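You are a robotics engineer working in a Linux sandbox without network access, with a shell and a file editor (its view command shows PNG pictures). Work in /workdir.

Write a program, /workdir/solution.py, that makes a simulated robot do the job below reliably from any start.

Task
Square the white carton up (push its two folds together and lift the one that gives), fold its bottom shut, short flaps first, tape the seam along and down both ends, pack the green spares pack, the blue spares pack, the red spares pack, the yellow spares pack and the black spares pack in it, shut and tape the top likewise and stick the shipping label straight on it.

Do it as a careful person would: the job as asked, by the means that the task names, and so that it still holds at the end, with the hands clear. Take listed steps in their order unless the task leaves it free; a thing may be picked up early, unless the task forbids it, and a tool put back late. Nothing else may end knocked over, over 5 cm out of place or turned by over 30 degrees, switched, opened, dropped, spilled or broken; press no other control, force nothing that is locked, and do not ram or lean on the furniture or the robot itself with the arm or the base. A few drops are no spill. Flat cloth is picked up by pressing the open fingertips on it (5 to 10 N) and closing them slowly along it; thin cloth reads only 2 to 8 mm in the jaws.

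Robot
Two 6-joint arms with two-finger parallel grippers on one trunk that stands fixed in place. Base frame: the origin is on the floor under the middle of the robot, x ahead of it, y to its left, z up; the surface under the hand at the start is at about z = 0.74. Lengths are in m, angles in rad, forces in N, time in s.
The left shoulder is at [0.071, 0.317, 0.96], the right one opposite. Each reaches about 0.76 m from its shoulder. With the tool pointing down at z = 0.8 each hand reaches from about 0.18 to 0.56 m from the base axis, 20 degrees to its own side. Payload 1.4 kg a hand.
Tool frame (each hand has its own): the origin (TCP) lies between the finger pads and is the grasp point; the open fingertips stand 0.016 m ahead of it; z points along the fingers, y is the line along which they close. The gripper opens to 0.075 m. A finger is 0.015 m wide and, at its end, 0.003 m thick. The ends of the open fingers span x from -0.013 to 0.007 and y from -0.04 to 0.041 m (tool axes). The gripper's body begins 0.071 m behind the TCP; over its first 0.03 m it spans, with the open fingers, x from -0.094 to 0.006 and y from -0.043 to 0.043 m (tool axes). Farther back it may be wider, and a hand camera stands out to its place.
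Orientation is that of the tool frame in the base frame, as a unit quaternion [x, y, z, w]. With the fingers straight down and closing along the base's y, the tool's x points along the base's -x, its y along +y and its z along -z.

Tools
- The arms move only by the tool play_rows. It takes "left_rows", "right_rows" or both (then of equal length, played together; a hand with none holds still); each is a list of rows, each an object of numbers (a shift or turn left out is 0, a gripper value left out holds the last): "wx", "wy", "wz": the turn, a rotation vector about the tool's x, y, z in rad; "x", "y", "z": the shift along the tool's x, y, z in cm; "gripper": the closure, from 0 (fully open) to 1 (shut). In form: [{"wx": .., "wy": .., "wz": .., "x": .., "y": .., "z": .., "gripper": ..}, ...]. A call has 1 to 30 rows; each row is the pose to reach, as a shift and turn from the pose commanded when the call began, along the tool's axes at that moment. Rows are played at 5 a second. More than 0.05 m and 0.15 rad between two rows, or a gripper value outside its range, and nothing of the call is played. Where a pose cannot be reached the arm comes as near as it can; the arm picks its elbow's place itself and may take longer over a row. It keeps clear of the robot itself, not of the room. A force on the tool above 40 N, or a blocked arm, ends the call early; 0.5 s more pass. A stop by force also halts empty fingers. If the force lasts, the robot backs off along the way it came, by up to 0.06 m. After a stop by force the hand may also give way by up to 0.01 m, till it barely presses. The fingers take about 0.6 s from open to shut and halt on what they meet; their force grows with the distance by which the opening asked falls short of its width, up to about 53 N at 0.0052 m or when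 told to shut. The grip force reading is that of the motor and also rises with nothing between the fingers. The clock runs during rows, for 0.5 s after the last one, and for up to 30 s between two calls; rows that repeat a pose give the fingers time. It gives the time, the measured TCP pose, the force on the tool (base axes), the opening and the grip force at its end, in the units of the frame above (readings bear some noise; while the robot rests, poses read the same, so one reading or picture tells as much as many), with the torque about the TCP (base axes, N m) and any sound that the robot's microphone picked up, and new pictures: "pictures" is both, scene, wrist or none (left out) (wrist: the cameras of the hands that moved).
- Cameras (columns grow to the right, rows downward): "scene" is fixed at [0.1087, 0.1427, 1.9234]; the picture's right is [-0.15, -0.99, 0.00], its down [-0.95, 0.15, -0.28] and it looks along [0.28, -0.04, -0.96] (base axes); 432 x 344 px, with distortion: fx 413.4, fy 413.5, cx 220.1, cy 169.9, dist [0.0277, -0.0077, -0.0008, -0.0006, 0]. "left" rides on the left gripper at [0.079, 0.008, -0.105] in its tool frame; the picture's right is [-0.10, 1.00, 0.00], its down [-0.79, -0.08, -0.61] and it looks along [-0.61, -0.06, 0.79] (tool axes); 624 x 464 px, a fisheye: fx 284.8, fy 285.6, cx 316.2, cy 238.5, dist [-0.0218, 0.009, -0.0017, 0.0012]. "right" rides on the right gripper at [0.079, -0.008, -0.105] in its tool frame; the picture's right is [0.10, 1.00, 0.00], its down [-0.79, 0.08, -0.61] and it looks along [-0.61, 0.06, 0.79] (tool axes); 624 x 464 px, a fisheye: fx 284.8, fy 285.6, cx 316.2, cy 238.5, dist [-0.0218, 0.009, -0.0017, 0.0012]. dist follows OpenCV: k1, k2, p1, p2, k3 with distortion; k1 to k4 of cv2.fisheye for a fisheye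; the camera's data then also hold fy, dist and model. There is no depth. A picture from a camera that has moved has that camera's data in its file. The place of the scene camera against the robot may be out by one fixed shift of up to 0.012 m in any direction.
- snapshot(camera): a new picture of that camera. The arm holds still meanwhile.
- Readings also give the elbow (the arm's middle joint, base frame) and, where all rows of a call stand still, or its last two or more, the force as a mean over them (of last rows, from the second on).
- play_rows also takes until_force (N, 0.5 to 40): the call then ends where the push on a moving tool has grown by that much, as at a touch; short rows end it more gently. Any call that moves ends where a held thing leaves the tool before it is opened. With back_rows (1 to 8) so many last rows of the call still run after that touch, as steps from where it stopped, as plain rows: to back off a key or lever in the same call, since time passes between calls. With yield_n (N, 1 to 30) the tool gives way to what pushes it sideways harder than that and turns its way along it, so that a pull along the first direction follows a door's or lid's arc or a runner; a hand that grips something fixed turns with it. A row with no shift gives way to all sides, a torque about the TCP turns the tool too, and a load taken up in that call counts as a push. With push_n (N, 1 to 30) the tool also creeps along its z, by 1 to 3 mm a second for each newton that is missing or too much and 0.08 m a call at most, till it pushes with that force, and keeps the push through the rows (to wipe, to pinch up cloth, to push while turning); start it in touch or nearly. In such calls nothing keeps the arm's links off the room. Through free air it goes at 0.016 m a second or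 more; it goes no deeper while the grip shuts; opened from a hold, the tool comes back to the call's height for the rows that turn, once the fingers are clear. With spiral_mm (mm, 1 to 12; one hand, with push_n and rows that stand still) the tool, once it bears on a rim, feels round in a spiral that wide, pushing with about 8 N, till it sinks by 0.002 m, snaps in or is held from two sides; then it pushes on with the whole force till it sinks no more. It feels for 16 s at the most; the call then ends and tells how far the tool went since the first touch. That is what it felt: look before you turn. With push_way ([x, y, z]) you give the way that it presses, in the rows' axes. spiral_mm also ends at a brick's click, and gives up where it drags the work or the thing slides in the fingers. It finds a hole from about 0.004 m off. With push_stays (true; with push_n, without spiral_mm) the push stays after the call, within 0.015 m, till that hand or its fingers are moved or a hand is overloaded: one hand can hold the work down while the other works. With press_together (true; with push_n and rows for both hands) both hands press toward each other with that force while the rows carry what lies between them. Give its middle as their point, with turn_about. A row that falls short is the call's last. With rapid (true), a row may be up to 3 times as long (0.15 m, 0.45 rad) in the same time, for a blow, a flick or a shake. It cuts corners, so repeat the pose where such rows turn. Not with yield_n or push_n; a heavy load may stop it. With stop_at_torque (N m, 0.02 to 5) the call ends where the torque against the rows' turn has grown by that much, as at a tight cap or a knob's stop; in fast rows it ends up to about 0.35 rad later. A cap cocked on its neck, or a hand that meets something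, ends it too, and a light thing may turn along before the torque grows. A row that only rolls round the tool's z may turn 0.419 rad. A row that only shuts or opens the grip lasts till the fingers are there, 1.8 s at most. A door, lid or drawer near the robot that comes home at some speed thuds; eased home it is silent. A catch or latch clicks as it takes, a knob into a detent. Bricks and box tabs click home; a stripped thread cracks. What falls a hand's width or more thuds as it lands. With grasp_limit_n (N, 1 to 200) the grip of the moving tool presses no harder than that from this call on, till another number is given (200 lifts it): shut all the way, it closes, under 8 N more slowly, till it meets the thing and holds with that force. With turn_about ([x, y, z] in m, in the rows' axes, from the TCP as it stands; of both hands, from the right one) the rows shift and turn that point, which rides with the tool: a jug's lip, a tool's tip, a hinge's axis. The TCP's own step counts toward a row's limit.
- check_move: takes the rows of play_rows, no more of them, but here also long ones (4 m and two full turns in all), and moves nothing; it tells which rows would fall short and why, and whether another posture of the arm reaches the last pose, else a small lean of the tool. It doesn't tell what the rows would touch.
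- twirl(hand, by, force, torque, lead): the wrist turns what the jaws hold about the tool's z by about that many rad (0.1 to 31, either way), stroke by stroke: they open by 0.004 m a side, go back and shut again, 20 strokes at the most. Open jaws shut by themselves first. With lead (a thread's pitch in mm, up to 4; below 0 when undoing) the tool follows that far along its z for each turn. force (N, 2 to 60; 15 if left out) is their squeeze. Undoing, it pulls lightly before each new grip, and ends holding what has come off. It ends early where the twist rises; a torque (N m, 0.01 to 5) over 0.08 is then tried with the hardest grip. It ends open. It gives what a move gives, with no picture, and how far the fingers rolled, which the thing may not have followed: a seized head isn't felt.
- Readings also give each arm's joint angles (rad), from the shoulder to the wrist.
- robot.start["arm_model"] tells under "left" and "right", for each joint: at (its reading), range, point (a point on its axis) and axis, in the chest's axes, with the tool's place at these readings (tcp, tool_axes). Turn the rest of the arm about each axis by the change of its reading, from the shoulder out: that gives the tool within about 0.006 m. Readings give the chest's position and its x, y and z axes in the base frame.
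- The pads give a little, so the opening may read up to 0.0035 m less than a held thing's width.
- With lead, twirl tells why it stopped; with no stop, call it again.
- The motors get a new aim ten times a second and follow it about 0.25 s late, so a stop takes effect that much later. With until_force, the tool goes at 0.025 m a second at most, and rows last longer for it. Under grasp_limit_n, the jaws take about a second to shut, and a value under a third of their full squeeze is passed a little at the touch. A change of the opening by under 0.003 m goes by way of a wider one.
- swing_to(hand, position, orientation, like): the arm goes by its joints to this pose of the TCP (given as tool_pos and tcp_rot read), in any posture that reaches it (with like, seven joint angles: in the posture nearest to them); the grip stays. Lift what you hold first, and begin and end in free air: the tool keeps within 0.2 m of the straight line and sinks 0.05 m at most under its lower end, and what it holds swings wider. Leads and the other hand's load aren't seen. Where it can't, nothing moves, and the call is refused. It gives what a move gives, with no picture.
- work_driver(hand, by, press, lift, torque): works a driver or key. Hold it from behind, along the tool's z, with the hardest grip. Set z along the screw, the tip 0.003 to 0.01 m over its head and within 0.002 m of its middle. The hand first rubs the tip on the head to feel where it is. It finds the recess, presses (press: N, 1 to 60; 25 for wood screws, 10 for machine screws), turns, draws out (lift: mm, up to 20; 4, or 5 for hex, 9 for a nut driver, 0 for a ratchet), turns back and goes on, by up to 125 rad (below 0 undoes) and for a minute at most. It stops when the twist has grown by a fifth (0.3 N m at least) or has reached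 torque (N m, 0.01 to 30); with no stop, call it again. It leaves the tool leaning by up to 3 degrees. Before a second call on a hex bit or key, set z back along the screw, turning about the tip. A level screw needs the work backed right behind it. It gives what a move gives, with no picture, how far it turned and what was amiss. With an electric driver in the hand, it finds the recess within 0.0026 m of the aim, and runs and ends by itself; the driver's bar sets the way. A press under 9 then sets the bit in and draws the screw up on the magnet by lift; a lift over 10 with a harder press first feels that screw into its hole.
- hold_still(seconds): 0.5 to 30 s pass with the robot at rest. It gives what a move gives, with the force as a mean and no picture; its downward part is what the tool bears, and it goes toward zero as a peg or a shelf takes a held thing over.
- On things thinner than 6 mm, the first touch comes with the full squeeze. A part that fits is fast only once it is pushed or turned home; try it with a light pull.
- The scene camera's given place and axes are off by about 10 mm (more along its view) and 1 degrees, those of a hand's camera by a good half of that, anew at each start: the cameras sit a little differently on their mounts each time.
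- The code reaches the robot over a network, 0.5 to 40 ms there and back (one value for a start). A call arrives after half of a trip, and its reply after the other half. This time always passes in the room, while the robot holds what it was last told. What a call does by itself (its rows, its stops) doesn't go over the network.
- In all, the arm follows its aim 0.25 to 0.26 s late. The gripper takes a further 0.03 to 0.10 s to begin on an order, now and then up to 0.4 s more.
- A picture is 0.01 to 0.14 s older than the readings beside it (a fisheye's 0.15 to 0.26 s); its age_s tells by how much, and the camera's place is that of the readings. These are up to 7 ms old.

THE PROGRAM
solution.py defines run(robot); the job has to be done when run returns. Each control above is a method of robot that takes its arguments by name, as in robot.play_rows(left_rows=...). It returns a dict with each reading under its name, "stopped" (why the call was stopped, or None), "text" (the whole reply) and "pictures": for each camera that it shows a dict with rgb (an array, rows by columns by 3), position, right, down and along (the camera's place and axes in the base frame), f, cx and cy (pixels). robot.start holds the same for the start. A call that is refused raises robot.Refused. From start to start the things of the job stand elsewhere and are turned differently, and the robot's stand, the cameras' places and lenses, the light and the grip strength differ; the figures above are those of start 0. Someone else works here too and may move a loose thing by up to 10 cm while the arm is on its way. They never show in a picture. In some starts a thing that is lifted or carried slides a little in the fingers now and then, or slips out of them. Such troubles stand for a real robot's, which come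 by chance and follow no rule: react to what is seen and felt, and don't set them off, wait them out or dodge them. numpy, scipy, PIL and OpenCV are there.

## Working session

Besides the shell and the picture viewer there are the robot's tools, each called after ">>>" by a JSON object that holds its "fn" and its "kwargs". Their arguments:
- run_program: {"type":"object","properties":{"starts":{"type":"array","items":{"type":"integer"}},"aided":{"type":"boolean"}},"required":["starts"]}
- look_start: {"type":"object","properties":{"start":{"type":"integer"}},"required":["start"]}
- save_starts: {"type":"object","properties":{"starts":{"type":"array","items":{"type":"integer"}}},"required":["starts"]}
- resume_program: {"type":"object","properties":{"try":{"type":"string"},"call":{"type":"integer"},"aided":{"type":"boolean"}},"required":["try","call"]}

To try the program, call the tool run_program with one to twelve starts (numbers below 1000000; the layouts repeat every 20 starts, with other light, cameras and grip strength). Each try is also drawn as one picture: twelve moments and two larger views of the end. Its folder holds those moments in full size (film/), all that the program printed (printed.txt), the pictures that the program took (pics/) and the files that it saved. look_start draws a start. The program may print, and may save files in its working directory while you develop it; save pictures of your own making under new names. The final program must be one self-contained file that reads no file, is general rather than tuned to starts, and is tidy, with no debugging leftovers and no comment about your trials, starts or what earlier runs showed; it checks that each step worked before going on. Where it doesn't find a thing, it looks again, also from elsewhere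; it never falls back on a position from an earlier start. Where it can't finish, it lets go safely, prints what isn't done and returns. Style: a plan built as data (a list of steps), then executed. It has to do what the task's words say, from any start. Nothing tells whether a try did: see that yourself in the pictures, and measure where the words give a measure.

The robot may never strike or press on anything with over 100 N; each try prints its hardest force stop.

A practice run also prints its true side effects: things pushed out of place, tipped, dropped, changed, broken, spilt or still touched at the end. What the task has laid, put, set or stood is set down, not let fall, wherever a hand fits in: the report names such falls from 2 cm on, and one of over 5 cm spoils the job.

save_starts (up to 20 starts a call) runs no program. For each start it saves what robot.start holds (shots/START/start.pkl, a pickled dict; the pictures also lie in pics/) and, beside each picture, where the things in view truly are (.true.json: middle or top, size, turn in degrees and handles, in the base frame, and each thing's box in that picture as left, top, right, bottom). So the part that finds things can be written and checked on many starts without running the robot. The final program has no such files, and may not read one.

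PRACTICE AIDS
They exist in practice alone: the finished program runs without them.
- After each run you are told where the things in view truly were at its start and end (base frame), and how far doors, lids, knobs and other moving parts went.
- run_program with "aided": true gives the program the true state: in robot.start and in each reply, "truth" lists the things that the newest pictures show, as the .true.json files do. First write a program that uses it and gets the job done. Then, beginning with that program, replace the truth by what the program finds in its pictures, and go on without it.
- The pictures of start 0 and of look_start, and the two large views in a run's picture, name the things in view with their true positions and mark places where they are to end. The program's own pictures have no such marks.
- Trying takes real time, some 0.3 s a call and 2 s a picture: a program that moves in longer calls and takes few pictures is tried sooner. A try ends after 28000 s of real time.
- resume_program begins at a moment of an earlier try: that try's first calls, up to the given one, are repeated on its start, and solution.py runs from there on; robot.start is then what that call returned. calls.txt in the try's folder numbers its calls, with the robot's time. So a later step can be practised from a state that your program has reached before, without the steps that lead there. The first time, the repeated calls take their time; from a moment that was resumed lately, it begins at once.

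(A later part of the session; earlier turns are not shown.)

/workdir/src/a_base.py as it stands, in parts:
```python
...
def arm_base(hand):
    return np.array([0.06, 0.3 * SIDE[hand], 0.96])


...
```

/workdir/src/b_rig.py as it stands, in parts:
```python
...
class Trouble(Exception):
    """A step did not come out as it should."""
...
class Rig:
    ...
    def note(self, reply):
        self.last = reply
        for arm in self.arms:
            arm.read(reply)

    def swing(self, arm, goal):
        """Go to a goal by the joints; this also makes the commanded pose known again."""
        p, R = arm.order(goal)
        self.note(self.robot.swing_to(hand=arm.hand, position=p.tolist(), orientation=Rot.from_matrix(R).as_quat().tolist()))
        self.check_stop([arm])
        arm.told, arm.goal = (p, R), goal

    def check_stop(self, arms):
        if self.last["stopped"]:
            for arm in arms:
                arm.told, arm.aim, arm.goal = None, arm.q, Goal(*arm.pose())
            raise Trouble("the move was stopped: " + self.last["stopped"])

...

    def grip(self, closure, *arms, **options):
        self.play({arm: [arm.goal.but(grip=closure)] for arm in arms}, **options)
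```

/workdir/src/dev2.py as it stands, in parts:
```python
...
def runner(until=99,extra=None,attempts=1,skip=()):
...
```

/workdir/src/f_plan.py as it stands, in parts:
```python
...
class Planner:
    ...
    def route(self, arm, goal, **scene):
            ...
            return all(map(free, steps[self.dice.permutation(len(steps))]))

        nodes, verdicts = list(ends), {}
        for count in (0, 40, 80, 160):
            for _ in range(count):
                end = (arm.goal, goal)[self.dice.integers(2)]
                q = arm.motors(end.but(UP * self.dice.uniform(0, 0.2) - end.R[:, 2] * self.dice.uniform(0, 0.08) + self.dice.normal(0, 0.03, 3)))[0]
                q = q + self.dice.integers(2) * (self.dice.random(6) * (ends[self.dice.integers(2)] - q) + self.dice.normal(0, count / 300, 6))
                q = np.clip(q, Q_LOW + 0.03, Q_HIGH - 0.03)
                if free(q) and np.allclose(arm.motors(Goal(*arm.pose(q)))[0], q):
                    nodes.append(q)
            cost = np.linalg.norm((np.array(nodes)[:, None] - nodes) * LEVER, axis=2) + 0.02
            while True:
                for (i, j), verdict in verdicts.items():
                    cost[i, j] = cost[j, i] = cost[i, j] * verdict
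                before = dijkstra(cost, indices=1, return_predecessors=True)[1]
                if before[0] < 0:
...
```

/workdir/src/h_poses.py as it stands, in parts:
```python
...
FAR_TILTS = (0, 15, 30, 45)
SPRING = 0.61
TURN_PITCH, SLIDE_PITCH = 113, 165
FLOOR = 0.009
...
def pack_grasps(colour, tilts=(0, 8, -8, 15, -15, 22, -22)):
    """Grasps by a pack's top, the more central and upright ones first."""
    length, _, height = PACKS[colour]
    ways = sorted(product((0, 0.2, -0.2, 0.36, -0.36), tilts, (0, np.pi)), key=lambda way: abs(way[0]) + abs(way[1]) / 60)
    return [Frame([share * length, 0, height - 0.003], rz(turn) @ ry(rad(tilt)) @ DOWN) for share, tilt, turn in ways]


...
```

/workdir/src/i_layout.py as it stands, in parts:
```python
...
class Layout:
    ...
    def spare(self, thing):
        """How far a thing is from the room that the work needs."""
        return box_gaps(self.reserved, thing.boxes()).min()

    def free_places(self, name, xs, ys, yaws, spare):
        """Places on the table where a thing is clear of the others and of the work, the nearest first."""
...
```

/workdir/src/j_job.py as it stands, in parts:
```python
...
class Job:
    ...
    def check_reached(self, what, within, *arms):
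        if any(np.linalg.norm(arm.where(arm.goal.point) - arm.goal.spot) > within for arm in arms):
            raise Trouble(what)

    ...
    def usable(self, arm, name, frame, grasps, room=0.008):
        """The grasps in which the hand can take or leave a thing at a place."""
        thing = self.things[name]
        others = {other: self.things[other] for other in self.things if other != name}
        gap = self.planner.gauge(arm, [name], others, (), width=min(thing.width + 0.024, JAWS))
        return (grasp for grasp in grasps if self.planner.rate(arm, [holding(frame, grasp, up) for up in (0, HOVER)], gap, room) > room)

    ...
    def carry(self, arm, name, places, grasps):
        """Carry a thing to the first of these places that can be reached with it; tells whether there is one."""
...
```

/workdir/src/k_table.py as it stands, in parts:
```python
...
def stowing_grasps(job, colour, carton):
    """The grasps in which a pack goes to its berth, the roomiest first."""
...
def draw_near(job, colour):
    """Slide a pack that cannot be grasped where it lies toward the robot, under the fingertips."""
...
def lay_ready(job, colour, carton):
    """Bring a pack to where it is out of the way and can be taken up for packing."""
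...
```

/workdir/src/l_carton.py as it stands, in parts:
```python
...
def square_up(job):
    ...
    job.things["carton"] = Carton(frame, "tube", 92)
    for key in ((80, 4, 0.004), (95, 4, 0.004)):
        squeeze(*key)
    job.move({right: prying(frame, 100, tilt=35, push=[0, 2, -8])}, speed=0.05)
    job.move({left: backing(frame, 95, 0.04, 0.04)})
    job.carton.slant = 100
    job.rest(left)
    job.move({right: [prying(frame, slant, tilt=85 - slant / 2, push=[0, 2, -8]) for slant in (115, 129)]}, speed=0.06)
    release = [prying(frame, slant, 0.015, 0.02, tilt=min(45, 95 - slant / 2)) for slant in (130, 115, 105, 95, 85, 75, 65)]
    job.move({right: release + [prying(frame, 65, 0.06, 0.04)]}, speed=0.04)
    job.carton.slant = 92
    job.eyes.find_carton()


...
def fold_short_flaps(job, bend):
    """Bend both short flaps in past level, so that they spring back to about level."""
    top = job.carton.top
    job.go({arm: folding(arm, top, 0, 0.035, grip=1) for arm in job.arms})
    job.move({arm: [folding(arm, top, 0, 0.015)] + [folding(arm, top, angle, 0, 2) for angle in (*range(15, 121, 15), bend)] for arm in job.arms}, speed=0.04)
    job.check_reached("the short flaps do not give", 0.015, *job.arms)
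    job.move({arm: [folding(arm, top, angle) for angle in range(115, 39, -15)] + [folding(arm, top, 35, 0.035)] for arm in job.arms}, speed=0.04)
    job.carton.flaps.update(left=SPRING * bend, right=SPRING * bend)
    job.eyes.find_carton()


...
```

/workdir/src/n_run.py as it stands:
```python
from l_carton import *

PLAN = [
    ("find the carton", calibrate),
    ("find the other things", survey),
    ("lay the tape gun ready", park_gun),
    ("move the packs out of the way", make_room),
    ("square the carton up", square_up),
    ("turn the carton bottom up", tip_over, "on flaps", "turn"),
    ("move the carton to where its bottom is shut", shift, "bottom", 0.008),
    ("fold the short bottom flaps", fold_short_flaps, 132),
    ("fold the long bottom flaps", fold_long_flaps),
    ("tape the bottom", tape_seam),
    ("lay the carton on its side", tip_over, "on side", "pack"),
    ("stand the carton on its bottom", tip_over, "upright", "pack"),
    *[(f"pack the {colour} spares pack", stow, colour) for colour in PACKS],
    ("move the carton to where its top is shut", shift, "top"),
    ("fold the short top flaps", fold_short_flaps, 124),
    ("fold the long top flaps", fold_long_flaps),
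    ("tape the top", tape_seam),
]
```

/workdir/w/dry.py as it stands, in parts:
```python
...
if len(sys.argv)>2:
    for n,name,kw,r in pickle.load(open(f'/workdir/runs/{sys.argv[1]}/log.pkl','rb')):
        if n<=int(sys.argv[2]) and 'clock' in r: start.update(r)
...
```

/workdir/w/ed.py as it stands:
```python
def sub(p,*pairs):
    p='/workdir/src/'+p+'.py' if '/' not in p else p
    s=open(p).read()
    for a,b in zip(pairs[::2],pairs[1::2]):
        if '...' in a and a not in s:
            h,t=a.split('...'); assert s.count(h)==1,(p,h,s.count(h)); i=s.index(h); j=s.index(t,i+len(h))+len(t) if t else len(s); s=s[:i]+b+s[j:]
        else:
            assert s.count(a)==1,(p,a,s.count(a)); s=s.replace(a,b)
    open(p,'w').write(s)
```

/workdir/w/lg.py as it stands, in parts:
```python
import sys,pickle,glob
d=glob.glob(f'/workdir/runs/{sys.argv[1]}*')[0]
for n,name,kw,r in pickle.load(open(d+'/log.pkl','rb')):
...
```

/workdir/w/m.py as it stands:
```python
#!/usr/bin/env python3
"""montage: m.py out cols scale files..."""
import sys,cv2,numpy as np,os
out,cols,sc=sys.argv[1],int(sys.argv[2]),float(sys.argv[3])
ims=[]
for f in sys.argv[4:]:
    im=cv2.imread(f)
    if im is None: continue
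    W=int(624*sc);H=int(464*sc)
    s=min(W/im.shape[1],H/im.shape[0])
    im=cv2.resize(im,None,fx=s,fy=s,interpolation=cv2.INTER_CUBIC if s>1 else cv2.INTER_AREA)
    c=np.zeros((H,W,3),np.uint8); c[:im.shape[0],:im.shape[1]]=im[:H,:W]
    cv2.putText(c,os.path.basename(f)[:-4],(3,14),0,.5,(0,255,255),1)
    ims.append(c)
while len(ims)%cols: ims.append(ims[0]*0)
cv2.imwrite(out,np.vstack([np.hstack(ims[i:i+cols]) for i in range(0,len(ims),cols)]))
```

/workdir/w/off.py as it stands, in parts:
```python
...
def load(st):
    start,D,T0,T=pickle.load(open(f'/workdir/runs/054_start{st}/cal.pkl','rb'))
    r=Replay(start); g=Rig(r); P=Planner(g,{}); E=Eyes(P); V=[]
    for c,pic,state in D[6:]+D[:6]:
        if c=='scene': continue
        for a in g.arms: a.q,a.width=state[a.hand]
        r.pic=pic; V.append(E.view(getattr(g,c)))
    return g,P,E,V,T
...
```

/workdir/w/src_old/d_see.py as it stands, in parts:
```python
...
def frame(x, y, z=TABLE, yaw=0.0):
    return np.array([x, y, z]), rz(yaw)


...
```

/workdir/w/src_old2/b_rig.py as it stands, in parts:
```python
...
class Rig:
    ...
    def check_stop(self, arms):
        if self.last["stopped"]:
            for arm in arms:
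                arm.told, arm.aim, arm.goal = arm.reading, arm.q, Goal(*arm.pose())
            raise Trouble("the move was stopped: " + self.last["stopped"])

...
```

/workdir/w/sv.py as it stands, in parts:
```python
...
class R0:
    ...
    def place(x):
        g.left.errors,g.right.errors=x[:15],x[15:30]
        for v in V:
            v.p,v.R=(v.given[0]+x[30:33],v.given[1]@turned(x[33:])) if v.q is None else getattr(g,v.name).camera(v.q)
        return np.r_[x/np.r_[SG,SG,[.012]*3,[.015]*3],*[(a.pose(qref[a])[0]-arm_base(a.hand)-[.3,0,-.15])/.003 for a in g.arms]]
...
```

View /workdir/w/a.png

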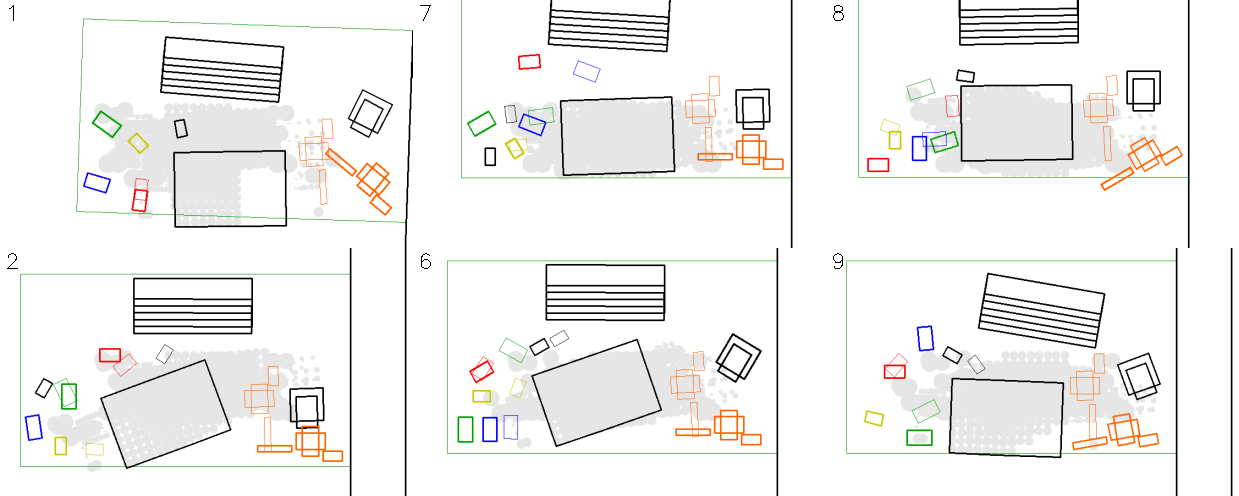

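```bash
cd /workdir && python3 - <<'EOF'
import sys; sys.path.insert(0,'/workdir/w')
from ed import sub
sub('j_job','grasps, room=0.008):','grasps, room=0.008, **more):','''leave a thing at a place."""''','''leave a thing at a place, with any more things about."""''','[name], others, ()','[name], {**others, **more}, ()')
sub('i_layout','def free_places(self, name, xs, ys, yaws, spare):','def free_places(self, name, xs, ys, yaws, apart, spare):','others).min() > spare and','others).min() > apart and')
sub('k_table','range(-150, 151, 10), spare)','range(-150, 151, 10), spare, spare)',
'def pack_is_ready...job.layout.stations["pack"])\n','''def pack_places(job, colour, grasps, spare, carton):
    """Free places from which a pack can be taken in one of these grasps while the carton stands open."""
    places = job.layout.free_places(colour, np.arange(0.18, 0.66, 0.025), np.arange(0.1, 0.76, 0.025), range(0, 180, 30), 0.03, spare)
    return (frame for frame in places if any(job.usable(job.left, colour, frame, grasps, 0.018, open_carton=carton)))


def make_room(job):
    """Bring each pack to where it is out of the way and within reach."""
    arm, carton = job.left, job.layout.stations["pack"]
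    for _ in range(4):
        amiss = [colour for colour in PACKS if job.layout.spare(job.things[colour]) < 0.012
                 or not any(job.usable(arm, colour, job.things[colour].frame, pack_grasps(colour, FAR_TILTS), 0.012, open_carton=carton))]
        if not amiss:
            return
        for colour in sorted(amiss, key=lambda colour: np.linalg.norm(job.things[colour].frame.p - arm_base(arm.hand))):
            grasps = pack_grasps(colour, FAR_TILTS)
            if not any(job.usable(arm, colour, job.things[colour].frame, grasps)):
                draw_near(job, colour)
            places = chain(*(pack_places(job, colour, wanted, 0.022, carton) for wanted in (stowing_grasps(job, colour, carton)[:4], grasps[:8])))
            job.carry(arm, colour, places, grasps)
    raise Trouble("the packs cannot be got out of the way")
''','''    if not any(job.usable(arm, colour, pack.frame, grasps)):
        lay_ready(job, colour, job.carton)
''','''    if not any(job.usable(arm, colour, pack.frame, grasps + pack_grasps(colour, FAR_TILTS))):
        draw_near(job, colour)
    if not any(job.usable(arm, colour, pack.frame, grasps)):
        job.carry(arm, colour, pack_places(job, colour, grasps[:4], -1, job.carton), pack_grasps(colour, FAR_TILTS))
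''')
sub('a_base','from itertools import product','from itertools import chain, product')
EOF
python3 w/dry2.py
```

```text
0:s(0.44,0.04,0) t(0.42,0.00,0) b(0.43,-0.08,0) p(0.44,0.08,0) t(0.49,-0.10,0) 4s DONE sim 719 calls 277 cpu 11
   tape_seam:135 l m 0.03; tape_seam:136  arms 0.005; stow:134 l m 0.03; take:50 l m 0.03
1:s(0.44,0.08,0) t(0.42,0.00,0) b(0.43,-0.08,0) p(0.44,0.08,0) t(0.47,-0.08,0) 3s DONE sim 664 calls 268 cpu 10
   tape_seam:135 l m 0.03; tape_seam:136  arms 0.005; fold_long_flaps:111 l m 0.03
2:s(0.44,0.08,0) t(0.42,0.00,0) b(0.47,-0.02,10) p(0.44,0.08,0) t(0.49,-0.06,4) 3s DONE sim 683 calls 263 cpu 11
   put:71 r hit -0.004; put:72 r hit 0.004; fold_long_flaps:90 r m 0.03; take:59 r hit -0.004; tape_seam:140 l m 0.037; take:50 l m 0.03; stow:134 l m 0.03; shift:66 r hit -0.002; fold_long_flaps:93 l m 0.034
3:s(0.44,0.04,0) t(0.42,0.00,0) b(0.47,-0.02,10) p(0.44,0.08,0) t(0.49,-0.04,4) 3s DONE sim 680 calls 262 cpu 10
   take:50 l m 0.04; clamp:37 l m 0.03; unclamp:45 r m 0.03; fold_long_flaps:93 l m 0.031; fold_long_flaps:111 l m 0.03
5:s(0.44,0.04,0) t(0.42,0.00,0) b(0.47,-0.02,10) p(0.44,0.08,0) t(0.49,-0.04,4) 4s DONE sim 630 calls 246 cpu 10
   fold_long_flaps:111 l m 0.039; tape_seam:140 l m 0.03; fold_long_flaps:93 l m 0.031
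6:s(0.44,0.04,0) t(0.42,0.00,0) b(0.43,-0.08,0) p(0.44,0.08,0) t(0.49,-0.04,4) 3s DONE sim 669 calls 260 cpu 11
   fold_long_flaps:90 r m 0.03; tape_seam:135 l m 0.03; tape_seam:136  arms 0.005; tape_seam:140 l m 0.03; stow:134 l m 0.03; take:52 l hit -0.001; take:59 l hit -0.001; stow:141 l m 0.038; fold_long_flaps:93 l m 0.031; fold_long_flaps:111 l m 0.04
7:s(0.44,0.04,0) t(0.42,0.00,0) b(0.43,-0.08,0) p(0.44,0.08,0) t(0.49,-0.06,4) 4s DONE sim 736 calls 284 cpu 14
   tape_seam:135 l m 0.03; tape_seam:136  arms 0.005; take:50 l m 0.038; fold_long_flaps:93 l m 0.03
8:s(0.44,0.04,0) t(0.42,0.00,0) b(0.43,-0.08,0) p(0.44,0.08,0) t(0.49,-0.10,0) 4s DONE sim 805 calls 312 cpu 17
   fold_long_flaps:111 l m 0.03; tape_seam:136  arms 0.005; tape_seam:140 l m 0.03; tape_seam:143 r m 0.037
9:s(0.44,0.04,0) t(0.42,0.00,0) b(0.43,-0.08,0) p(0.44,0.08,0) t(0.43,-0.10,-6) 4s DONE sim 688 calls 269 cpu 12
   fold_long_flaps:90 r m 0.03; tape_seam:136  arms 0.005; take:50 l m 0.03; unclamp:44 r hit 0.005; fold_long_flaps:93 l m -0.001; fold_long_flaps:107 l m 0.036; fold_long_flaps:111 l m 0.03; tape_seam:126 r hit -0.0; tape_seam:127 r m 0.036; tape_seam:127 r hit -0.004; tape_seam:128 r hit 0.002
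```

```bash
cd /workdir && sed -i 's/Q_LOW + 0.03, Q_HIGH - 0.03/Q_LOW + 0.08, Q_HIGH - 0.08/' src/f_plan.py && cat > solution.py <<'EOF'
import sys; sys.path.insert(0,'/workdir/src')
from dev2 import *
run=runner()
EOF
```

```text
(no output)
```

>>> {"fn": "run_program", "kwargs": {"starts": [30,31,32], "aided": true}}

```text
start 30: the program ran to its end; ended at 313 s after 165 calls; force stops 0; side effects: none; picture: runs/055_start30/film.png
truly, at the start (base frame, m): white carton middle [0.377, 0.076, 0.742], turned -105.0 degrees; spares pack middle [0.359, 0.288, 0.76], turned -14.0 degrees; white carton inside top [0.334, 0.088, 0.828], turned -105.0 degrees; spares pack middle [0.606, 0.267, 0.756], turned -89.0 degrees; spares pack middle [0.566, 0.017, 0.753], turned -98.0 degrees; spares pack middle [0.275, 0.375, 0.755], turned 42.0 degrees; spares pack middle [0.641, 0.06, 0.752], turned 118.0 degrees; shipping label middle [0.45, -0.461, 0.815], turned -114.0 degrees; white carton left bottom flap middle [0.3, 0.133, 0.749], turned to 0.0 degrees (shut 90.0, open 0.0); white carton left wall middle [0.386, 0.11, 0.749], turned to 2.0 degrees (shut 90.0, open 0.0); red tape gun middle [0.413, -0.306, 0.769], turned 2.0 degrees; label feeder middle [0.473, -0.471, 0.777], turned -114.0 degrees; white carton front bottom flap middle [0.287, 0.1, 0.742], turned to 0.0 degrees (shut 90.0, open 0.0); white carton left top flap middle [0.473, 0.086, 0.749], turned to 0.0 degrees (shut 90.0, open 0.0); white carton front top flap middle [0.468, 0.051, 0.742], turned to 0.0 degrees (shut 90.0, open 0.0); white carton right wall middle [0.324, -0.122, 0.745], turned to 2.0 degrees (shut 90.0, open 0.0)
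truly, at the end (base frame, m): white carton middle [0.435, 0.003, 0.742], turned -91.0 degrees; spares pack middle [0.357, 0.451, 0.76], turned -90.0 degrees; spares pack middle [0.556, 0.324, 0.756], turned -90.0 degrees; spares pack middle [0.532, 0.451, 0.753], turned -59.0 degrees; spares pack middle [0.275, 0.375, 0.755], turned 42.0 degrees; spares pack middle [0.382, 0.297, 0.752], turned 121.0 degrees; shipping label middle [0.45, -0.461, 0.815], turned -114.0 degrees; white carton back bottom flap middle [0.34, -0.07, 0.898], turned to 0.0 degrees (shut 90.0, open 0.0); white carton back wall middle [0.434, -0.072, 0.898], turned to 116.1 degrees (shut 90.0, open 0.0); white carton left bottom flap middle [0.346, 0.088, 0.821], turned to 0.0 degrees (shut 90.0, open 0.0); white carton right bottom flap middle [0.342, -0.155, 0.819], turned to -0.0 degrees (shut 90.0, open 0.0); white carton back top flap middle [0.527, -0.073, 0.898], turned to 0.0 degrees (shut 90.0, open 0.0); white carton left wall middle [0.436, 0.087, 0.821], turned to 63.9 degrees (shut 90.0, open 0.0); white carton right top flap middle [0.522, -0.157, 0.819], turned to -0.0 degrees (shut 90.0, open 0.0); white carton front bottom flap middle [0.341, 0.004, 0.742], turned to 0.0 degrees (shut 90.0, open 0.0); white carton left top flap middle [0.526, 0.086, 0.821], turned to 0.0 degrees (shut 90.0, open 0.0)
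truly, parts that move: white carton left bottom flap turns from 90 (shut) to 0 (open) degrees: 0 at the start, 0 to 0 on the way, 0 at the end; white carton left wall turns from 90 (shut) to 0 (open) degrees: 2 at the start, 2 to 132.4 on the way, 63.9 at the end; white carton front bottom flap turns from 90 (shut) to 0 (open) degrees: 0 at the start, 0 to 0.1 on the way, 0 at the end; white carton left top flap turns from 90 (shut) to 0 (open) degrees: 0 at the start, 0 to 0 on the way, 0 at the end; white carton front top flap turns from 90 (shut) to 0 (open) degrees: 0 at the start, 0 to 0.1 on the way, 0.1 at the end; white carton right wall turns from 90 (shut) to 0 (open) degrees: 2 at the start, 2 to 132.4 on the way, 63.9 at the end; white carton right top flap turns from 90 (shut) to 0 (open) degrees: -0 at the start, -0 to -0 on the way, -0 at the end; white carton right bottom flap turns from 90 (shut) to 0 (open) degrees: -0 at the start, -0 to -0 on the way, -0 at the end
0#40 1#53 2#63 3#134 
 ['square_up:32', 'find_carton:138'] Trouble('the carton is not to be seen as it should be (tube)')
t 312.7 real 208

start 31: the program ran to its end; ended at 78 s after 51 calls; force stops 0; side effects: none; picture: runs/055_start31/film.png
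truly, at the start (base frame, m): white carton middle [0.387, 0.027, 0.742], turned -76.0 degrees; spares pack middle [0.529, 0.239, 0.76], turned -45.0 degrees; white carton inside top [0.343, 0.016, 0.828], turned -76.0 degrees; spares pack middle [0.365, 0.226, 0.756], turned -71.0 degrees; spares pack middle [0.519, 0.378, 0.753], turned 66.0 degrees; spares pack middle [0.413, 0.315, 0.755], turned 174.0 degrees; spares pack middle [0.635, 0.281, 0.752], turned 71.0 degrees; shipping label middle [0.52, -0.524, 0.815], turned -98.0 degrees; white carton front bottom flap middle [0.296, 0.004, 0.742], turned to 0.0 degrees (shut 90.0, open 0.0); white carton back bottom flap middle [0.338, -0.161, 0.752], turned to 0.0 degrees (shut 90.0, open 0.0); white carton left bottom flap middle [0.291, 0.039, 0.749], turned to 0.0 degrees (shut 90.0, open 0.0); white carton back wall middle [0.429, -0.138, 0.752], turned to 178.0 degrees (shut 90.0, open 0.0); white carton left wall middle [0.378, 0.061, 0.749], turned to 2.0 degrees (shut 90.0, open 0.0); white carton front top flap middle [0.478, 0.05, 0.742], turned to 0.0 degrees (shut 90.0, open 0.0); white carton left top flap middle [0.465, 0.083, 0.749], turned to 0.0 degrees (shut 90.0, open 0.0); white carton back top flap middle [0.52, -0.114, 0.752], turned to 0.0 degrees (shut 90.0, open 0.0)
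truly, at the end (base frame, m): spares pack middle [0.529, 0.239, 0.76], turned -45.0 degrees; white carton inside top [0.343, 0.016, 0.828], turned -76.0 degrees; spares pack middle [0.365, 0.226, 0.756], turned -71.0 degrees; spares pack middle [0.519, 0.378, 0.753], turned 66.0 degrees; spares pack middle [0.413, 0.315, 0.755], turned 174.0 degrees; spares pack middle [0.635, 0.281, 0.752], turned 71.0 degrees; shipping label middle [0.52, -0.524, 0.815], turned -98.0 degrees; white carton back bottom flap middle [0.338, -0.161, 0.752], turned to 0.0 degrees (shut 90.0, open 0.0); red tape gun middle [0.463, -0.356, 0.769], turned 2.0 degrees; white carton left wall middle [0.378, 0.061, 0.749], turned to 2.0 degrees (shut 90.0, open 0.0); white carton left bottom flap middle [0.291, 0.039, 0.749], turned to 0.0 degrees (shut 90.0, open 0.0); white carton back wall middle [0.429, -0.138, 0.752], turned to 178.0 degrees (shut 90.0, open 0.0); white carton left top flap middle [0.465, 0.083, 0.749], turned to 0.0 degrees (shut 90.0, open 0.0); white carton front bottom flap middle [0.296, 0.004, 0.742], turned to 0.0 degrees (shut 90.0, open 0.0); white carton front top flap middle [0.478, 0.05, 0.742], turned to 0.0 degrees (shut 90.0, open 0.0); label feeder middle [0.545, -0.528, 0.777], turned -98.0 degrees
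truly, parts that move: white carton front bottom flap turns from 90 (shut) to 0 (open) degrees: 0 at the start, 0 to 0 on the way, 0 at the end; white carton back bottom flap turns from 90 (shut) to 0 (open) degrees: 0 at the start, 0 to 0 on the way, 0 at the end; white carton left bottom flap turns from 90 (shut) to 0 (open) degrees: 0 at the start, 0 to 0 on the way, 0 at the end; white carton back wall turns from 90 (shut) to 0 (open) degrees: 178 at the start, 178 to 178 on the way, 178 at the end; white carton left wall turns from 90 (shut) to 0 (open) degrees: 2 at the start, 2 to 2 on the way, 2 at the end; white carton front top flap turns from 90 (shut) to 0 (open) degrees: 0 at the start, 0 to 0 on the way, 0 at the end; white carton left top flap turns from 90 (shut) to 0 (open) degrees: 0 at the start, 0 to 0 on the way, 0 at the end; white carton back top flap turns from 90 (shut) to 0 (open) degrees: 0 at the start, 0 to 0 on the way, 0 at the end
0#40 1#51 
 ['park_gun:59'] Trouble('there is no place to lay the tape gun aside')
t 77.7 real 60

start 32: the program ran to its end; ended at 210 s after 113 calls; force stops 1, the hardest at 40 N; side effects: none; picture: runs/055_start32/film.png
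truly, at the start (base frame, m): spares pack middle [0.336, 0.244, 0.76], turned -137.0 degrees; white carton inside top [0.4, 0.045, 0.828], turned -104.0 degrees; spares pack middle [0.618, 0.227, 0.756], turned -146.0 degrees; spares pack middle [0.673, 0.117, 0.753], turned -49.0 degrees; spares pack middle [0.508, 0.221, 0.755], turned -60.0 degrees; spares pack middle [0.475, 0.342, 0.752], turned -31.0 degrees; shipping label middle [0.563, -0.516, 0.815], turned -123.0 degrees; white carton left bottom flap middle [0.364, 0.09, 0.749], turned to 0.0 degrees (shut 90.0, open 0.0); white carton back bottom flap middle [0.311, -0.108, 0.752], turned to 0.0 degrees (shut 90.0, open 0.0); white carton front bottom flap middle [0.352, 0.057, 0.742], turned to 0.0 degrees (shut 90.0, open 0.0); white carton left wall middle [0.452, 0.069, 0.749], turned to 2.0 degrees (shut 90.0, open 0.0); white carton back wall middle [0.402, -0.13, 0.752], turned to 178.0 degrees (shut 90.0, open 0.0); white carton left top flap middle [0.539, 0.047, 0.749], turned to 0.0 degrees (shut 90.0, open 0.0); white carton front top flap middle [0.534, 0.012, 0.742], turned to 0.0 degrees (shut 90.0, open 0.0); white carton back top flap middle [0.493, -0.153, 0.752], turned to 0.0 degrees (shut 90.0, open 0.0); red tape gun middle [0.463, -0.356, 0.769], turned 2.0 degrees
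truly, at the end (base frame, m): white carton middle [0.443, 0.034, 0.742], turned -104.0 degrees; spares pack middle [0.303, 0.274, 0.76], turned -90.0 degrees; white carton inside top [0.4, 0.045, 0.828], turned -104.0 degrees; spares pack middle [0.57, 0.234, 0.756], turned -146.0 degrees; spares pack middle [0.649, 0.131, 0.753], turned -49.0 degrees; spares pack middle [0.426, 0.423, 0.755], turned -90.0 degrees; spares pack middle [0.526, 0.373, 0.752], turned -90.0 degrees; shipping label middle [0.563, -0.516, 0.815], turned -123.0 degrees; white carton left top flap middle [0.539, 0.047, 0.749], turned to 0.0 degrees (shut 90.0, open 0.0); white carton left wall middle [0.452, 0.069, 0.749], turned to 2.0 degrees (shut 90.0, open 0.0); white carton front top flap middle [0.534, 0.012, 0.742], turned to 0.0 degrees (shut 90.0, open 0.0); white carton left bottom flap middle [0.364, 0.09, 0.749], turned to 0.0 degrees (shut 90.0, open 0.0); white carton front bottom flap middle [0.352, 0.057, 0.742], turned to 0.0 degrees (shut 90.0, open 0.0); white carton right bottom flap middle [0.306, -0.143, 0.745], turned to -0.0 degrees (shut 90.0, open 0.0); white carton right wall middle [0.393, -0.165, 0.745], turned to 2.0 degrees (shut 90.0, open 0.0); white carton back bottom flap middle [0.311, -0.108, 0.752], turned to 0.0 degrees (shut 90.0, open 0.0)
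truly, parts that move: white carton left bottom flap turns from 90 (shut) to 0 (open) degrees: 0 at the start, 0 to 0 on the way, 0 at the end; white carton back bottom flap turns from 90 (shut) to 0 (open) degrees: 0 at the start, 0 to 0 on the way, 0 at the end; white carton front bottom flap turns from 90 (shut) to 0 (open) degrees: 0 at the start, 0 to 0 on the way, 0 at the end; white carton left wall turns from 90 (shut) to 0 (open) degrees: 2 at the start, 2 to 2 on the way, 2 at the end; white carton back wall turns from 90 (shut) to 0 (open) degrees: 178 at the start, 178 to 178 on the way, 178 at the end; white carton left top flap turns from 90 (shut) to 0 (open) degrees: 0 at the start, 0 to 0 on the way, 0 at the end; white carton front top flap turns from 90 (shut) to 0 (open) degrees: 0 at the start, 0 to 0 on the way, 0 at the end; white carton back top flap turns from 90 (shut) to 0 (open) degrees: 0 at the start, 0 to 0 on the way, 0 at the end
0#40 1#51 2#61 
 ['make_room:114', 'carry:83', 'take:52', 'move:23', 'move:146', 'play:17', 'play:171', 'check_stop:122'] Trouble('the move was stopped: stopped in row 6 (left hand): the force on the tool passed its limit at 40 N (the readings are from after the stop); the commanded pose is now the measured one')
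t 210.0 real 139
```

```bash
cd /workdir && cat > w/tr.py <<'EOF'
"""tr.py run a b [names]: truth angles per call"""
import sys,pickle,glob
d=glob.glob(f'/workdir/runs/{sys.argv[1]}*')[-1]
for n,name,kw,r in pickle.load(open(d+'/log.pkl','rb')):
    if int(sys.argv[2])<=n<=int(sys.argv[3]):
        print(n,name[:4],*[t['name'].replace('white carton','')+' '+str(t.get('now',(t.get('centre') or t.get('top'),t.get('yaw'),t.get('tilt')))) for t in r.get('truth',[]) if any(t['name'].endswith(k) for k in sys.argv[4:])],end=' | ')
EOF
grep -n "^==" runs/055_start30/trace.txt; grep -E "square_up|misfit" runs/055_start30/trace.txt | head -24; grep -E "squeeze" runs/055_start30/trace.txt;  python3 w/tr.py 055_start30 136 160 "left wall"; echo; tail -32 runs/055_start32/trace.txt
```

```text
20:== 0 find the carton  bbf=0 btf=0 bw=178 fbf=0 ftf=0 lbf=0 ltf=0 lw=2
44:== 1 find the other things  lab(+3 +0 +0.6) gun(+5 +1 +0.2)gre(+5 -1 +0.8)blu(+2 -1 -1.0)red(+4 -1 -1.1)yel(+1 -3 +1.0)bla(+3 -2 +3.5) bbf=0 bw=178 fbf=0 lbf=0 ltf=0 lw=2 rtf=-0 rw=2
56:== 2 lay the tape gun ready  lab(+3 +0 +0.6)gre(+5 -1 +0.8)blu(+2 -1 -1.0)red(+4 -1 -1.1)yel(+1 -3 +1.0)bla(+3 -2 +3.5) gun(+8 -3 +1.0) btf=0 bw=178 fbf=0 lbf=0 lw=2 rtf=-0 rw=2
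138:== 3 move the packs out of the way  lab(+3 +0 +0.6)yel(+1 -3 +1.0) gun(+8 -3 +1.0)gre(-2 -1 +0.0)blu(-1 +1 +0.0)bla(-2 +3 -1.0)red(-2 -1 -1.0) bbf=0 btf=0 bw=178 ltf=0 lw=2 rbf=-0 rtf=-0 rw=2
#135 t=264 square_up:8 L e[-1 -1 -2] F[ 4  0 -1] w0.0 m0.57 R e[ 0 -1  0] F[0 0 1] w20.8 m0.60  
   #137 misfit 0.010 flat [0.381 0.075] -15.1
#138 t=266 square_up:10 L e[-2  0  0] F[0 0 2] w0.0 m0.71 R e[-3  0  0] F[-1  1  2] w20.8 m0.60  
#139 t=267 square_up:11 L e[-1  2 -2] F[3 5 5] w0.0 m0.72 R e[-1  1  2] F[ 2 -1 -2] w20.8 m0.57  
#148 t=280 square_up:24 R e[ 2  2 -3] F[-4 -2  4] w21.1 m0.61  
#149 t=281 square_up:25 L e[ 2 -1  0] F[ 0 -1 -2] w0.0 m0.62  
#151 t=286 square_up:28 R e[ 5  4 -4] F[-4 -1  2] w21.1 m0.54  
#153 t=294 square_up:30 R e[1 0 1] F[-5  2 -1] w20.8 m0.17  
#155 t=300 square_up:32 L e[-1  0 -2] F[-3 -2  0] w0.0 m0.18 R e[ 1 -1  0] F[ 2 -1  0] w20.8 m0.19  
   #157 misfit 0.118 tube [ 0.442 -0.015] -0.3
   #157 misfit 0.090 tube [ 0.442 -0.042] 0.6
   #157 misfit 0.134 tube [ 0.444 -0.001] -2.2
   #157 misfit 0.233 tube [ 0.414 -0.107] -0.2
#158 t=302 square_up:32 L e[ 3  1 -1] F[ 0  0 -1] w0.0 m0.21 R e[ 1 -1  0] F[-2  3  0] w20.8 m0.30  
   #160 misfit 0.095 tube [ 0.441 -0.039] -0.0
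   #160 misfit 0.097 tube [ 0.441 -0.039] -0.6
   #160 misfit 0.123 tube [0.445 0.001] -3.2
   #160 misfit 0.133 tube [ 0.427 -0.025] 7.6
#163 t=313 square_up:32 L e[-1  1 -2] F[-1 -3  0] w0.0 m0.23 R e[0 1 1] F[ 0 -2 -1] w20.8 m0.19  
   #165 misfit 0.104 tube [ 0.445 -0.039] -0.7
   #165 misfit 0.083 tube [ 0.445 -0.054] -0.6
   #165 misfit 0.323 tube [0.446 0.018] -0.9
   #165 misfit 0.104 tube [ 0.445 -0.039] -0.7
   #165 misfit 0.104 tube [ 0.445 -0.039] -0.7
#140 t=268 squeeze:15 L e[-5 -6 -1] F[ 5 11 -1] w0.0 m0.72 R e[0 2 2] F[ -1 -12  -2] w21.6 m0.57  
#141 t=269 squeeze:15 L e[-3 -6 -1] F[ 4 14 -2] w0.0 m0.72 R e[1 1 0] F[ -4 -14  -2] w21.9 m0.57  
#142 t=270 squeeze:15 L e[-1 -3 -2] F[ 0 14  0] w0.0 m0.72 R e[ 2 -3 -3] F[ -4 -14  -2] w21.9 m0.58  
#143 t=272 squeeze:15 L e[ 0  0 -2] F[-2  6  1] w0.0 m0.68 R e[4 0 1] F[-1 -6  0] w21.1 m0.62  
#144 t=274 squeeze:15 L e[ 1  2 -2] F[2 6 3] w0.0 m0.62 R e[4 3 6] F[-1 -7  5] w20.8 m0.70  
#145 t=275 squeeze:15 L e[ 2  3 -3] F[-3  3 -1] w0.0 m0.59 R e[5 2 7] F[-2 -4  4] w20.8 m0.73  
#146 t=278 squeeze:15 L e[-3  4 -5] F[ 2  5 -3] w0.0 m0.71 R e[-1  6  7] F[-4 -1  5] w20.8 m0.56  
#147 t=279 squeeze:15 L e[ 1 -2 -1] F[-4  1  1] w0.0 m0.62 R e[-1  1 -2] F[-1 -2  0] w20.8 m0.67  
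136 snap  left wall 2.0 | 137 snap  left wall 2.0 | 138 play  left wall 2.0 | 139 play  left wall 2.0 | 140 play  left wall 2.0 | 141 play  left wall 2.0 | 142 play  left wall 2.0 | 143 play  left wall 36.3 | 144 play  left wall 58.4 | 145 play  left wall 63.9 | 146 play  left wall 80.4 | 147 play  left wall 97.5 | 148 play  left wall 103.5 | 149 play  left wall 101.5 | 150 play  left wall 101.5 | 151 play  left wall 132.4 | 152 play | 153 play | 154 play  left wall 63.9 | 155 play  left wall 63.9 | 156 snap  left wall 63.9 | 157 snap  left wall 63.9 | 158 play  left wall 63.9 | 159 snap  left wall 63.9 | 160 snap  left wall 63.9 | 
#87 t=145 put:71 L e[-5 -2 -4] F[ 4  2 -4] w39.9 m0.28  
#88 t=146 put:72 L e[-4 -1  0] F[-1 -1  7] w39.9 m0.28  
#89 t=147 put:74 L e[ 0  0 -2] F[-4 -1  2] w63.7 m0.28  
#90 t=148 put:75 L e[4 0 0] F[ 0  0 -1] w63.7 m0.28  
#91 t=151 draw_near:74 L e[-1  0  2] F[-1  0  2] w63.7 m0.41  
   search 0.92 blue
   fit [35.] 1
#93 t=155 draw_near:88 L e[3 3 2] F[-7  2  0] w15.0 m0.62  
#94 t=158 draw_near:89 L e[ 2  0 -3] F[ 1  0 -1] w15.0 m0.90  
#95 t=163 draw_near:92 L e[-1  0 -1] F[ 3  1 -1] w15.0 m0.19  
   search 0.94 blue
   fit [42.] 1
#98 t=172 draw_near:74 L e[ 0 -1  2] F[-5  3  0] w15.0 m0.34  
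   search 0.88 red
   fit [36.] 1
#100 t=176 draw_near:88 L e[1 2 1] F[-6  2  1] w15.0 m0.75  
#101 t=179 draw_near:89 L e[ 0 -2 -2] F[ 1 -1 -1] w15.0 m1.07  
#102 t=183 draw_near:92 L e[ 0 -1 -2] F[ 4 -3 -2] w15.0 m0.37  
   search 0.91 red
   fit [36.] 1
#105 t=192 draw_near:74 L e[ 0  0 -2] F[ 3  2 -1] w15.0 m0.16  
   search 0.95 blue
   fit [41.] 1
#107 t=196 draw_near:88 L e[ 1 -2  1] F[-7  1  1] w15.0 m0.85  
#108 t=199 draw_near:89 L e[ 1  1 -1] F[ 0  2 -2] w15.0 m0.98  
#109 t=204 draw_near:92 L e[ 1  0 -1] F[4 3 0] w15.0 m0.23  
   search 0.94 blue
   fit [42.] 1
#111 t=208 take:50 L e[ 2 -1 -1] F[-6  0  0] w74.2 m0.20  
   search 0.52 blue
   fit [11.] 1
#113 t=210 take:52 L e[0 0 0] F[-2  1 -2] w74.2 m0.23  stopped in row 6 (left hand): the force on the tool passed its limit at 40 N (the readings are from after the stop); the commanded pose is now the measured one
```

```bash
cd /workdir && tail -n 12 runs/022_start0/printed.txt | cut -c1-60; cut -c1-200 runs/025_start0/printed.txt; ls runs/055_start32/pics/*png | tail -3;  python3 w/m.py w/a.png 2 .8 $(ls runs/055_start32/pics/*left.png | tail -2)
```

```text
21 40  bw=164 lw=16 rw=16 [0.449, -0.102, 0.834] F [-4.8, 6.
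22 60  bw=123 lw=57 rw=57 [0.427, -0.042, 0.886] F [-4.5, 3.
23 80  bw=99 lw=81 rw=81 [0.409, 0.019, 0.911] F [-1.4, 4.4,
24 95  bw=86 lw=94 rw=94 [0.398, 0.057, 0.913] F [-3.1, 4.2,
28 slid  bw=81 lw=99 rw=99 [0.42, -0.108, 0.912] F [-3.8, 1.
29 100  bw=74 lw=106 rw=106 [0.42, -0.089, 0.909] F [-3.7, 1
33 left away  bw=77 lw=103 rw=103 [0.42, -0.09, 0.909] F [1.
34 115  bw=62 lw=118 rw=118 [0.42, -0.047, 0.893] F [0.7, 0.
35 130  bw=46 lw=134 rw=134 [0.42, -0.01, 0.866] F [1.0, -0.
36 145  bw=45 lw=135 rw=135 [0.421, 0.012, 0.863] F [0.8, 1.
['run:57', 'run:28', 'move:134', 'w:54', 'play:156', 'check_
real 36
130 124.0 | 115 109.7 | 105 99.6 | 95 93.1 | 85 92.3 | 75 92.3 | 65 92.3 | 46 free  bw=88 rw=92 [0.422, -0.123, 0.913] F [0.5, -0.7, -0.6] [-4.4, 1.3, 0.1] e [ -1.   2. -15.] [ 4. -1. -2.]
51 over  bw=46 lw=134 rw=134 [0.423, -0.014, 0.865] F [-4.7, -2.6, 0.5] [-5.1, -1.6, 1.1] e [-1.  2.  1.] [ 1.  2. -6.]
130 124.5 | 115 110.0 | 105 100.0 | 95 93.2 | 85 92.4 | 75 92.4 | 65 92.4 | 60 free  bw=88 lw=92 rw=92 [0.424, -0.126, 0.913] F [-2.7, -1.1, 0.5] [-4.4, 1.0, -0.3] e [-1.  2.  1.] [ 4.  0. -2.]
65 over  bw=46 lw=134 rw=134 [0.424, -0.016, 0.867] F [-4.4, -2.4, 0.8] [-5.3, -1.9, 1.7] e [-2.  1.  1.] [-0.  4. -5.]
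130 124.4 | 115 110.2 | 105 99.9 | 95 93.2 | 85 92.4 | 75 92.4 | 65 92.4 | 75 free  bw=88 lw=92 rw=92 [0.428, -0.128, 0.913] F [-1.3, -1.6, 0.7] [-5.1, 1.8, -0.1] e [-2.  1. -0.] [ 4. -1. -1.]
80 over  bw=46 lw=134 rw=134 [0.426, -0.019, 0.866] F [-1.8, -1.5, 1.1] [-3.8, -0.9, 2.4] e [0. 1. 0.] [ 0.  2. -5.]
130 124.0 | 115 109.8 | 105 99.6 | 95 94.2 | 85 93.5 | 75 93.5 | 65 93.5 | 91 free  bw=86 lw=94 rw=94 [0.43, -0.128, 0.913] F [0.1, 0.0, 0.1] [-4.7, 1.7, -0.1] e [-1.  0. -0.] [ 4. -2. -1.]
94 later  bw=86 lw=94 rw=94 [0.43, -0.128, 0.913] F [-0.1, 0.2, 0.4] [3.2, -0.7, 1.3] e [-1.  1. -0.] [-2.  4.  1.]
real 141
runs/055_start32/pics/131_left.png
runs/055_start32/pics/136_left.png
runs/055_start32/pics/139_left.png
```

View /workdir/w/a.png

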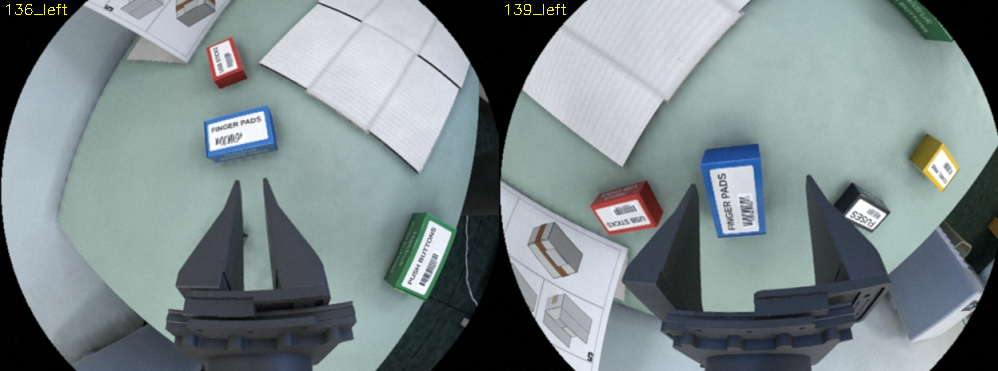

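```bash
cd /workdir && python3 - <<'EOF'
import pickle
for st in(30,31,32):
  last={}
  for n,name,kw,r in pickle.load(open(f'runs/055_start{st}/log.pkl','rb')):
    for t in r.get('truth',[]):
        if t['name'] in('spares pack','red tape gun','label feeder') and st==32:
            k=t['name'][:3]+str(t['size'][0])
            if k in last and max(abs(a-b) for a,b in zip(last[k],t['centre']))>.004 and n>90: print(n,k,t['centre'],t['yaw'],end=' | ')
            last[k]=t['centre']
for n,name,kw,r in pickle.load(open('runs/055_start30/log.pkl','rb')):
    if 150<=n<=154: print('\n',n,len(kw.get('right_rows',[])),r['right_tool_pos'],r.get('heard'),[(t['name'][13:],t.get('now'),t.get('pivot')) for t in r['truth'] if 'wall' in t['name']])
EOF
ls runs/055_start30/film
```

```text
94 spa0.085 [0.594, 0.23, 0.756] -146.0 | 101 spa0.075 [0.649, 0.131, 0.753] -49.0 | 108 spa0.085 [0.57, 0.234, 0.756] -146.0 | 
 150 0 [0.4333, -0.0897, 0.9233] None [('right wall', 101.5, [0.433, -0.118, 0.743]), ('back wall', 78.5, [0.434, -0.084, 0.91]), ('left wall', 101.5, [0.438, 0.156, 0.91])]

 151 8 [0.4343, -0.006, 0.8873] None [('right wall', 132.4, [0.433, -0.118, 0.743]), ('back wall', 47.6, [0.435, -0.004, 0.869]), ('left wall', 132.4, [0.44, 0.236, 0.869])]

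 152 30 [0.4339, -0.218, 0.9351] None [('right wall', 63.9, [0.433, -0.117, 0.743]), ('back wall', 116.1, [0.432, -0.192, 0.896])]

 153 6 [0.4348, -0.2567, 0.9507] None [('right wall', 63.9, [0.433, -0.117, 0.743]), ('back wall', 116.1, [0.432, -0.192, 0.896])]

 154 20 [0.3826, -0.1925, 1.0233] None [('back wall', 116.1, [0.432, -0.192, 0.896]), ('left wall', 63.9, [0.435, 0.048, 0.896]), ('right wall', 63.9, [0.433, -0.117, 0.743])]
00_0s.png
01_19s.png
02_40s.png
03_60s.png
04_83s.png
05_113s.png
06_127s.png
07_153s.png
08_187s.png
09_226s.png
10_266s.png
11_313s.png
```

```bash
cd /workdir && grep -h -E "^== 1|fit .* 14" runs/055_start3[12]/trace.txt | cut -c1-170; python3 - <<'EOF'
import sys; sys.path[:0]=['/workdir/src','/workdir/w']
from dev2 import *
for st in(30,31,32):
    j=pickle.loads(pickle.load(open(f'runs/055_start{st}/job.pkl','rb'))[1][2]); print(st,*[(a.errors*1000).round().astype(int) for a in j.arms],j.things['table'].frame.p,j.things['table'].frame.yaw)
from ed import sub
sub('l_carton','''    release = [prying''','''    job.rig.wait(CREASE_TIME)
    release = [prying''','''    job.check_reached("the short flaps do not give", 0.015, *job.arms)
''','''    job.check_reached("the short flaps do not give", 0.015, *job.arms)
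    job.rig.wait(CREASE_TIME)
''')
sub('h_poses','SPRING = 0.61\n','SPRING, CREASE_TIME = 0.61, 10\n')
sub('b_rig','''    def grip(self''','''    def wait(self, seconds):
        self.note(self.robot.hold_still(seconds=seconds))

    def grip(self''','arm.told, arm.aim, arm.goal = None, arm.q','arm.told, arm.aim, arm.goal = arm.reading, arm.q','"""Go to a goal by the joints; this also makes the commanded pose known again."""','"""Go to a goal by the joints; from then on the commanded pose is known."""')
EOF
sed -n '133,136p' runs/055_start30/calls.txt
```

```text
   fit [1490.] 14
== 1 find the other things  lab(+2 +1 +0.6) gun(+2 -0 +0.6)gre(+2 +1 +0.9)blu(+4 +2 -2.7)red(+2 +4 -0.8)yel(+2 +4 -0.4)bla(-1 +1 +1.4) bbf=0 btf=0 bw=178 fbf=0 ftf=0 lbf=
   fit [1444.] 14
== 1 find the other things  lab(-0 +2 +0.1) gun(+2 +1 +0.2)gre(+3 +0 -0.4)blu(+2 +0 +0.1)red(+0 -0 -0.2)yel(+2 +0 -0.6)bla(+1 -0 -0.7) bbf=0 btf=0 bw=178 fbf=0 ftf=0 lbf=
30 [ -3   5  12 -30 -71 -13  -3  -9   4   7  -2 -17  -4  11  -3] [-5 11 26  1 31  7 13  5  6 -3 -3  7 -9  6  4] [ 0.203 -0.633  0.74 ] 0.0
31 [ -1   6  21  10 -12  -9  11  -1   4  -4   0   3  -2   5  -2] [  1   7  26  -7 -10 -28  10  -1   6  -4   1   9 -15  18   6] [ 0.251 -0.369  0.74 ] 0.0
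32 [ 7 -5 32 54  3 32 24 -2  2 11  3 -3  3  4 -6] [  -9    0   22 -105  -15   17  -16   -1    7   -1   -1    8   -5    1   -3] [ 0.251 -0.681  0.74 ] 0.0
133 258.4 s play_rows
134 259.7 s play_rows
135 264.1 s play_rows
136 264.1 s snapshot
```

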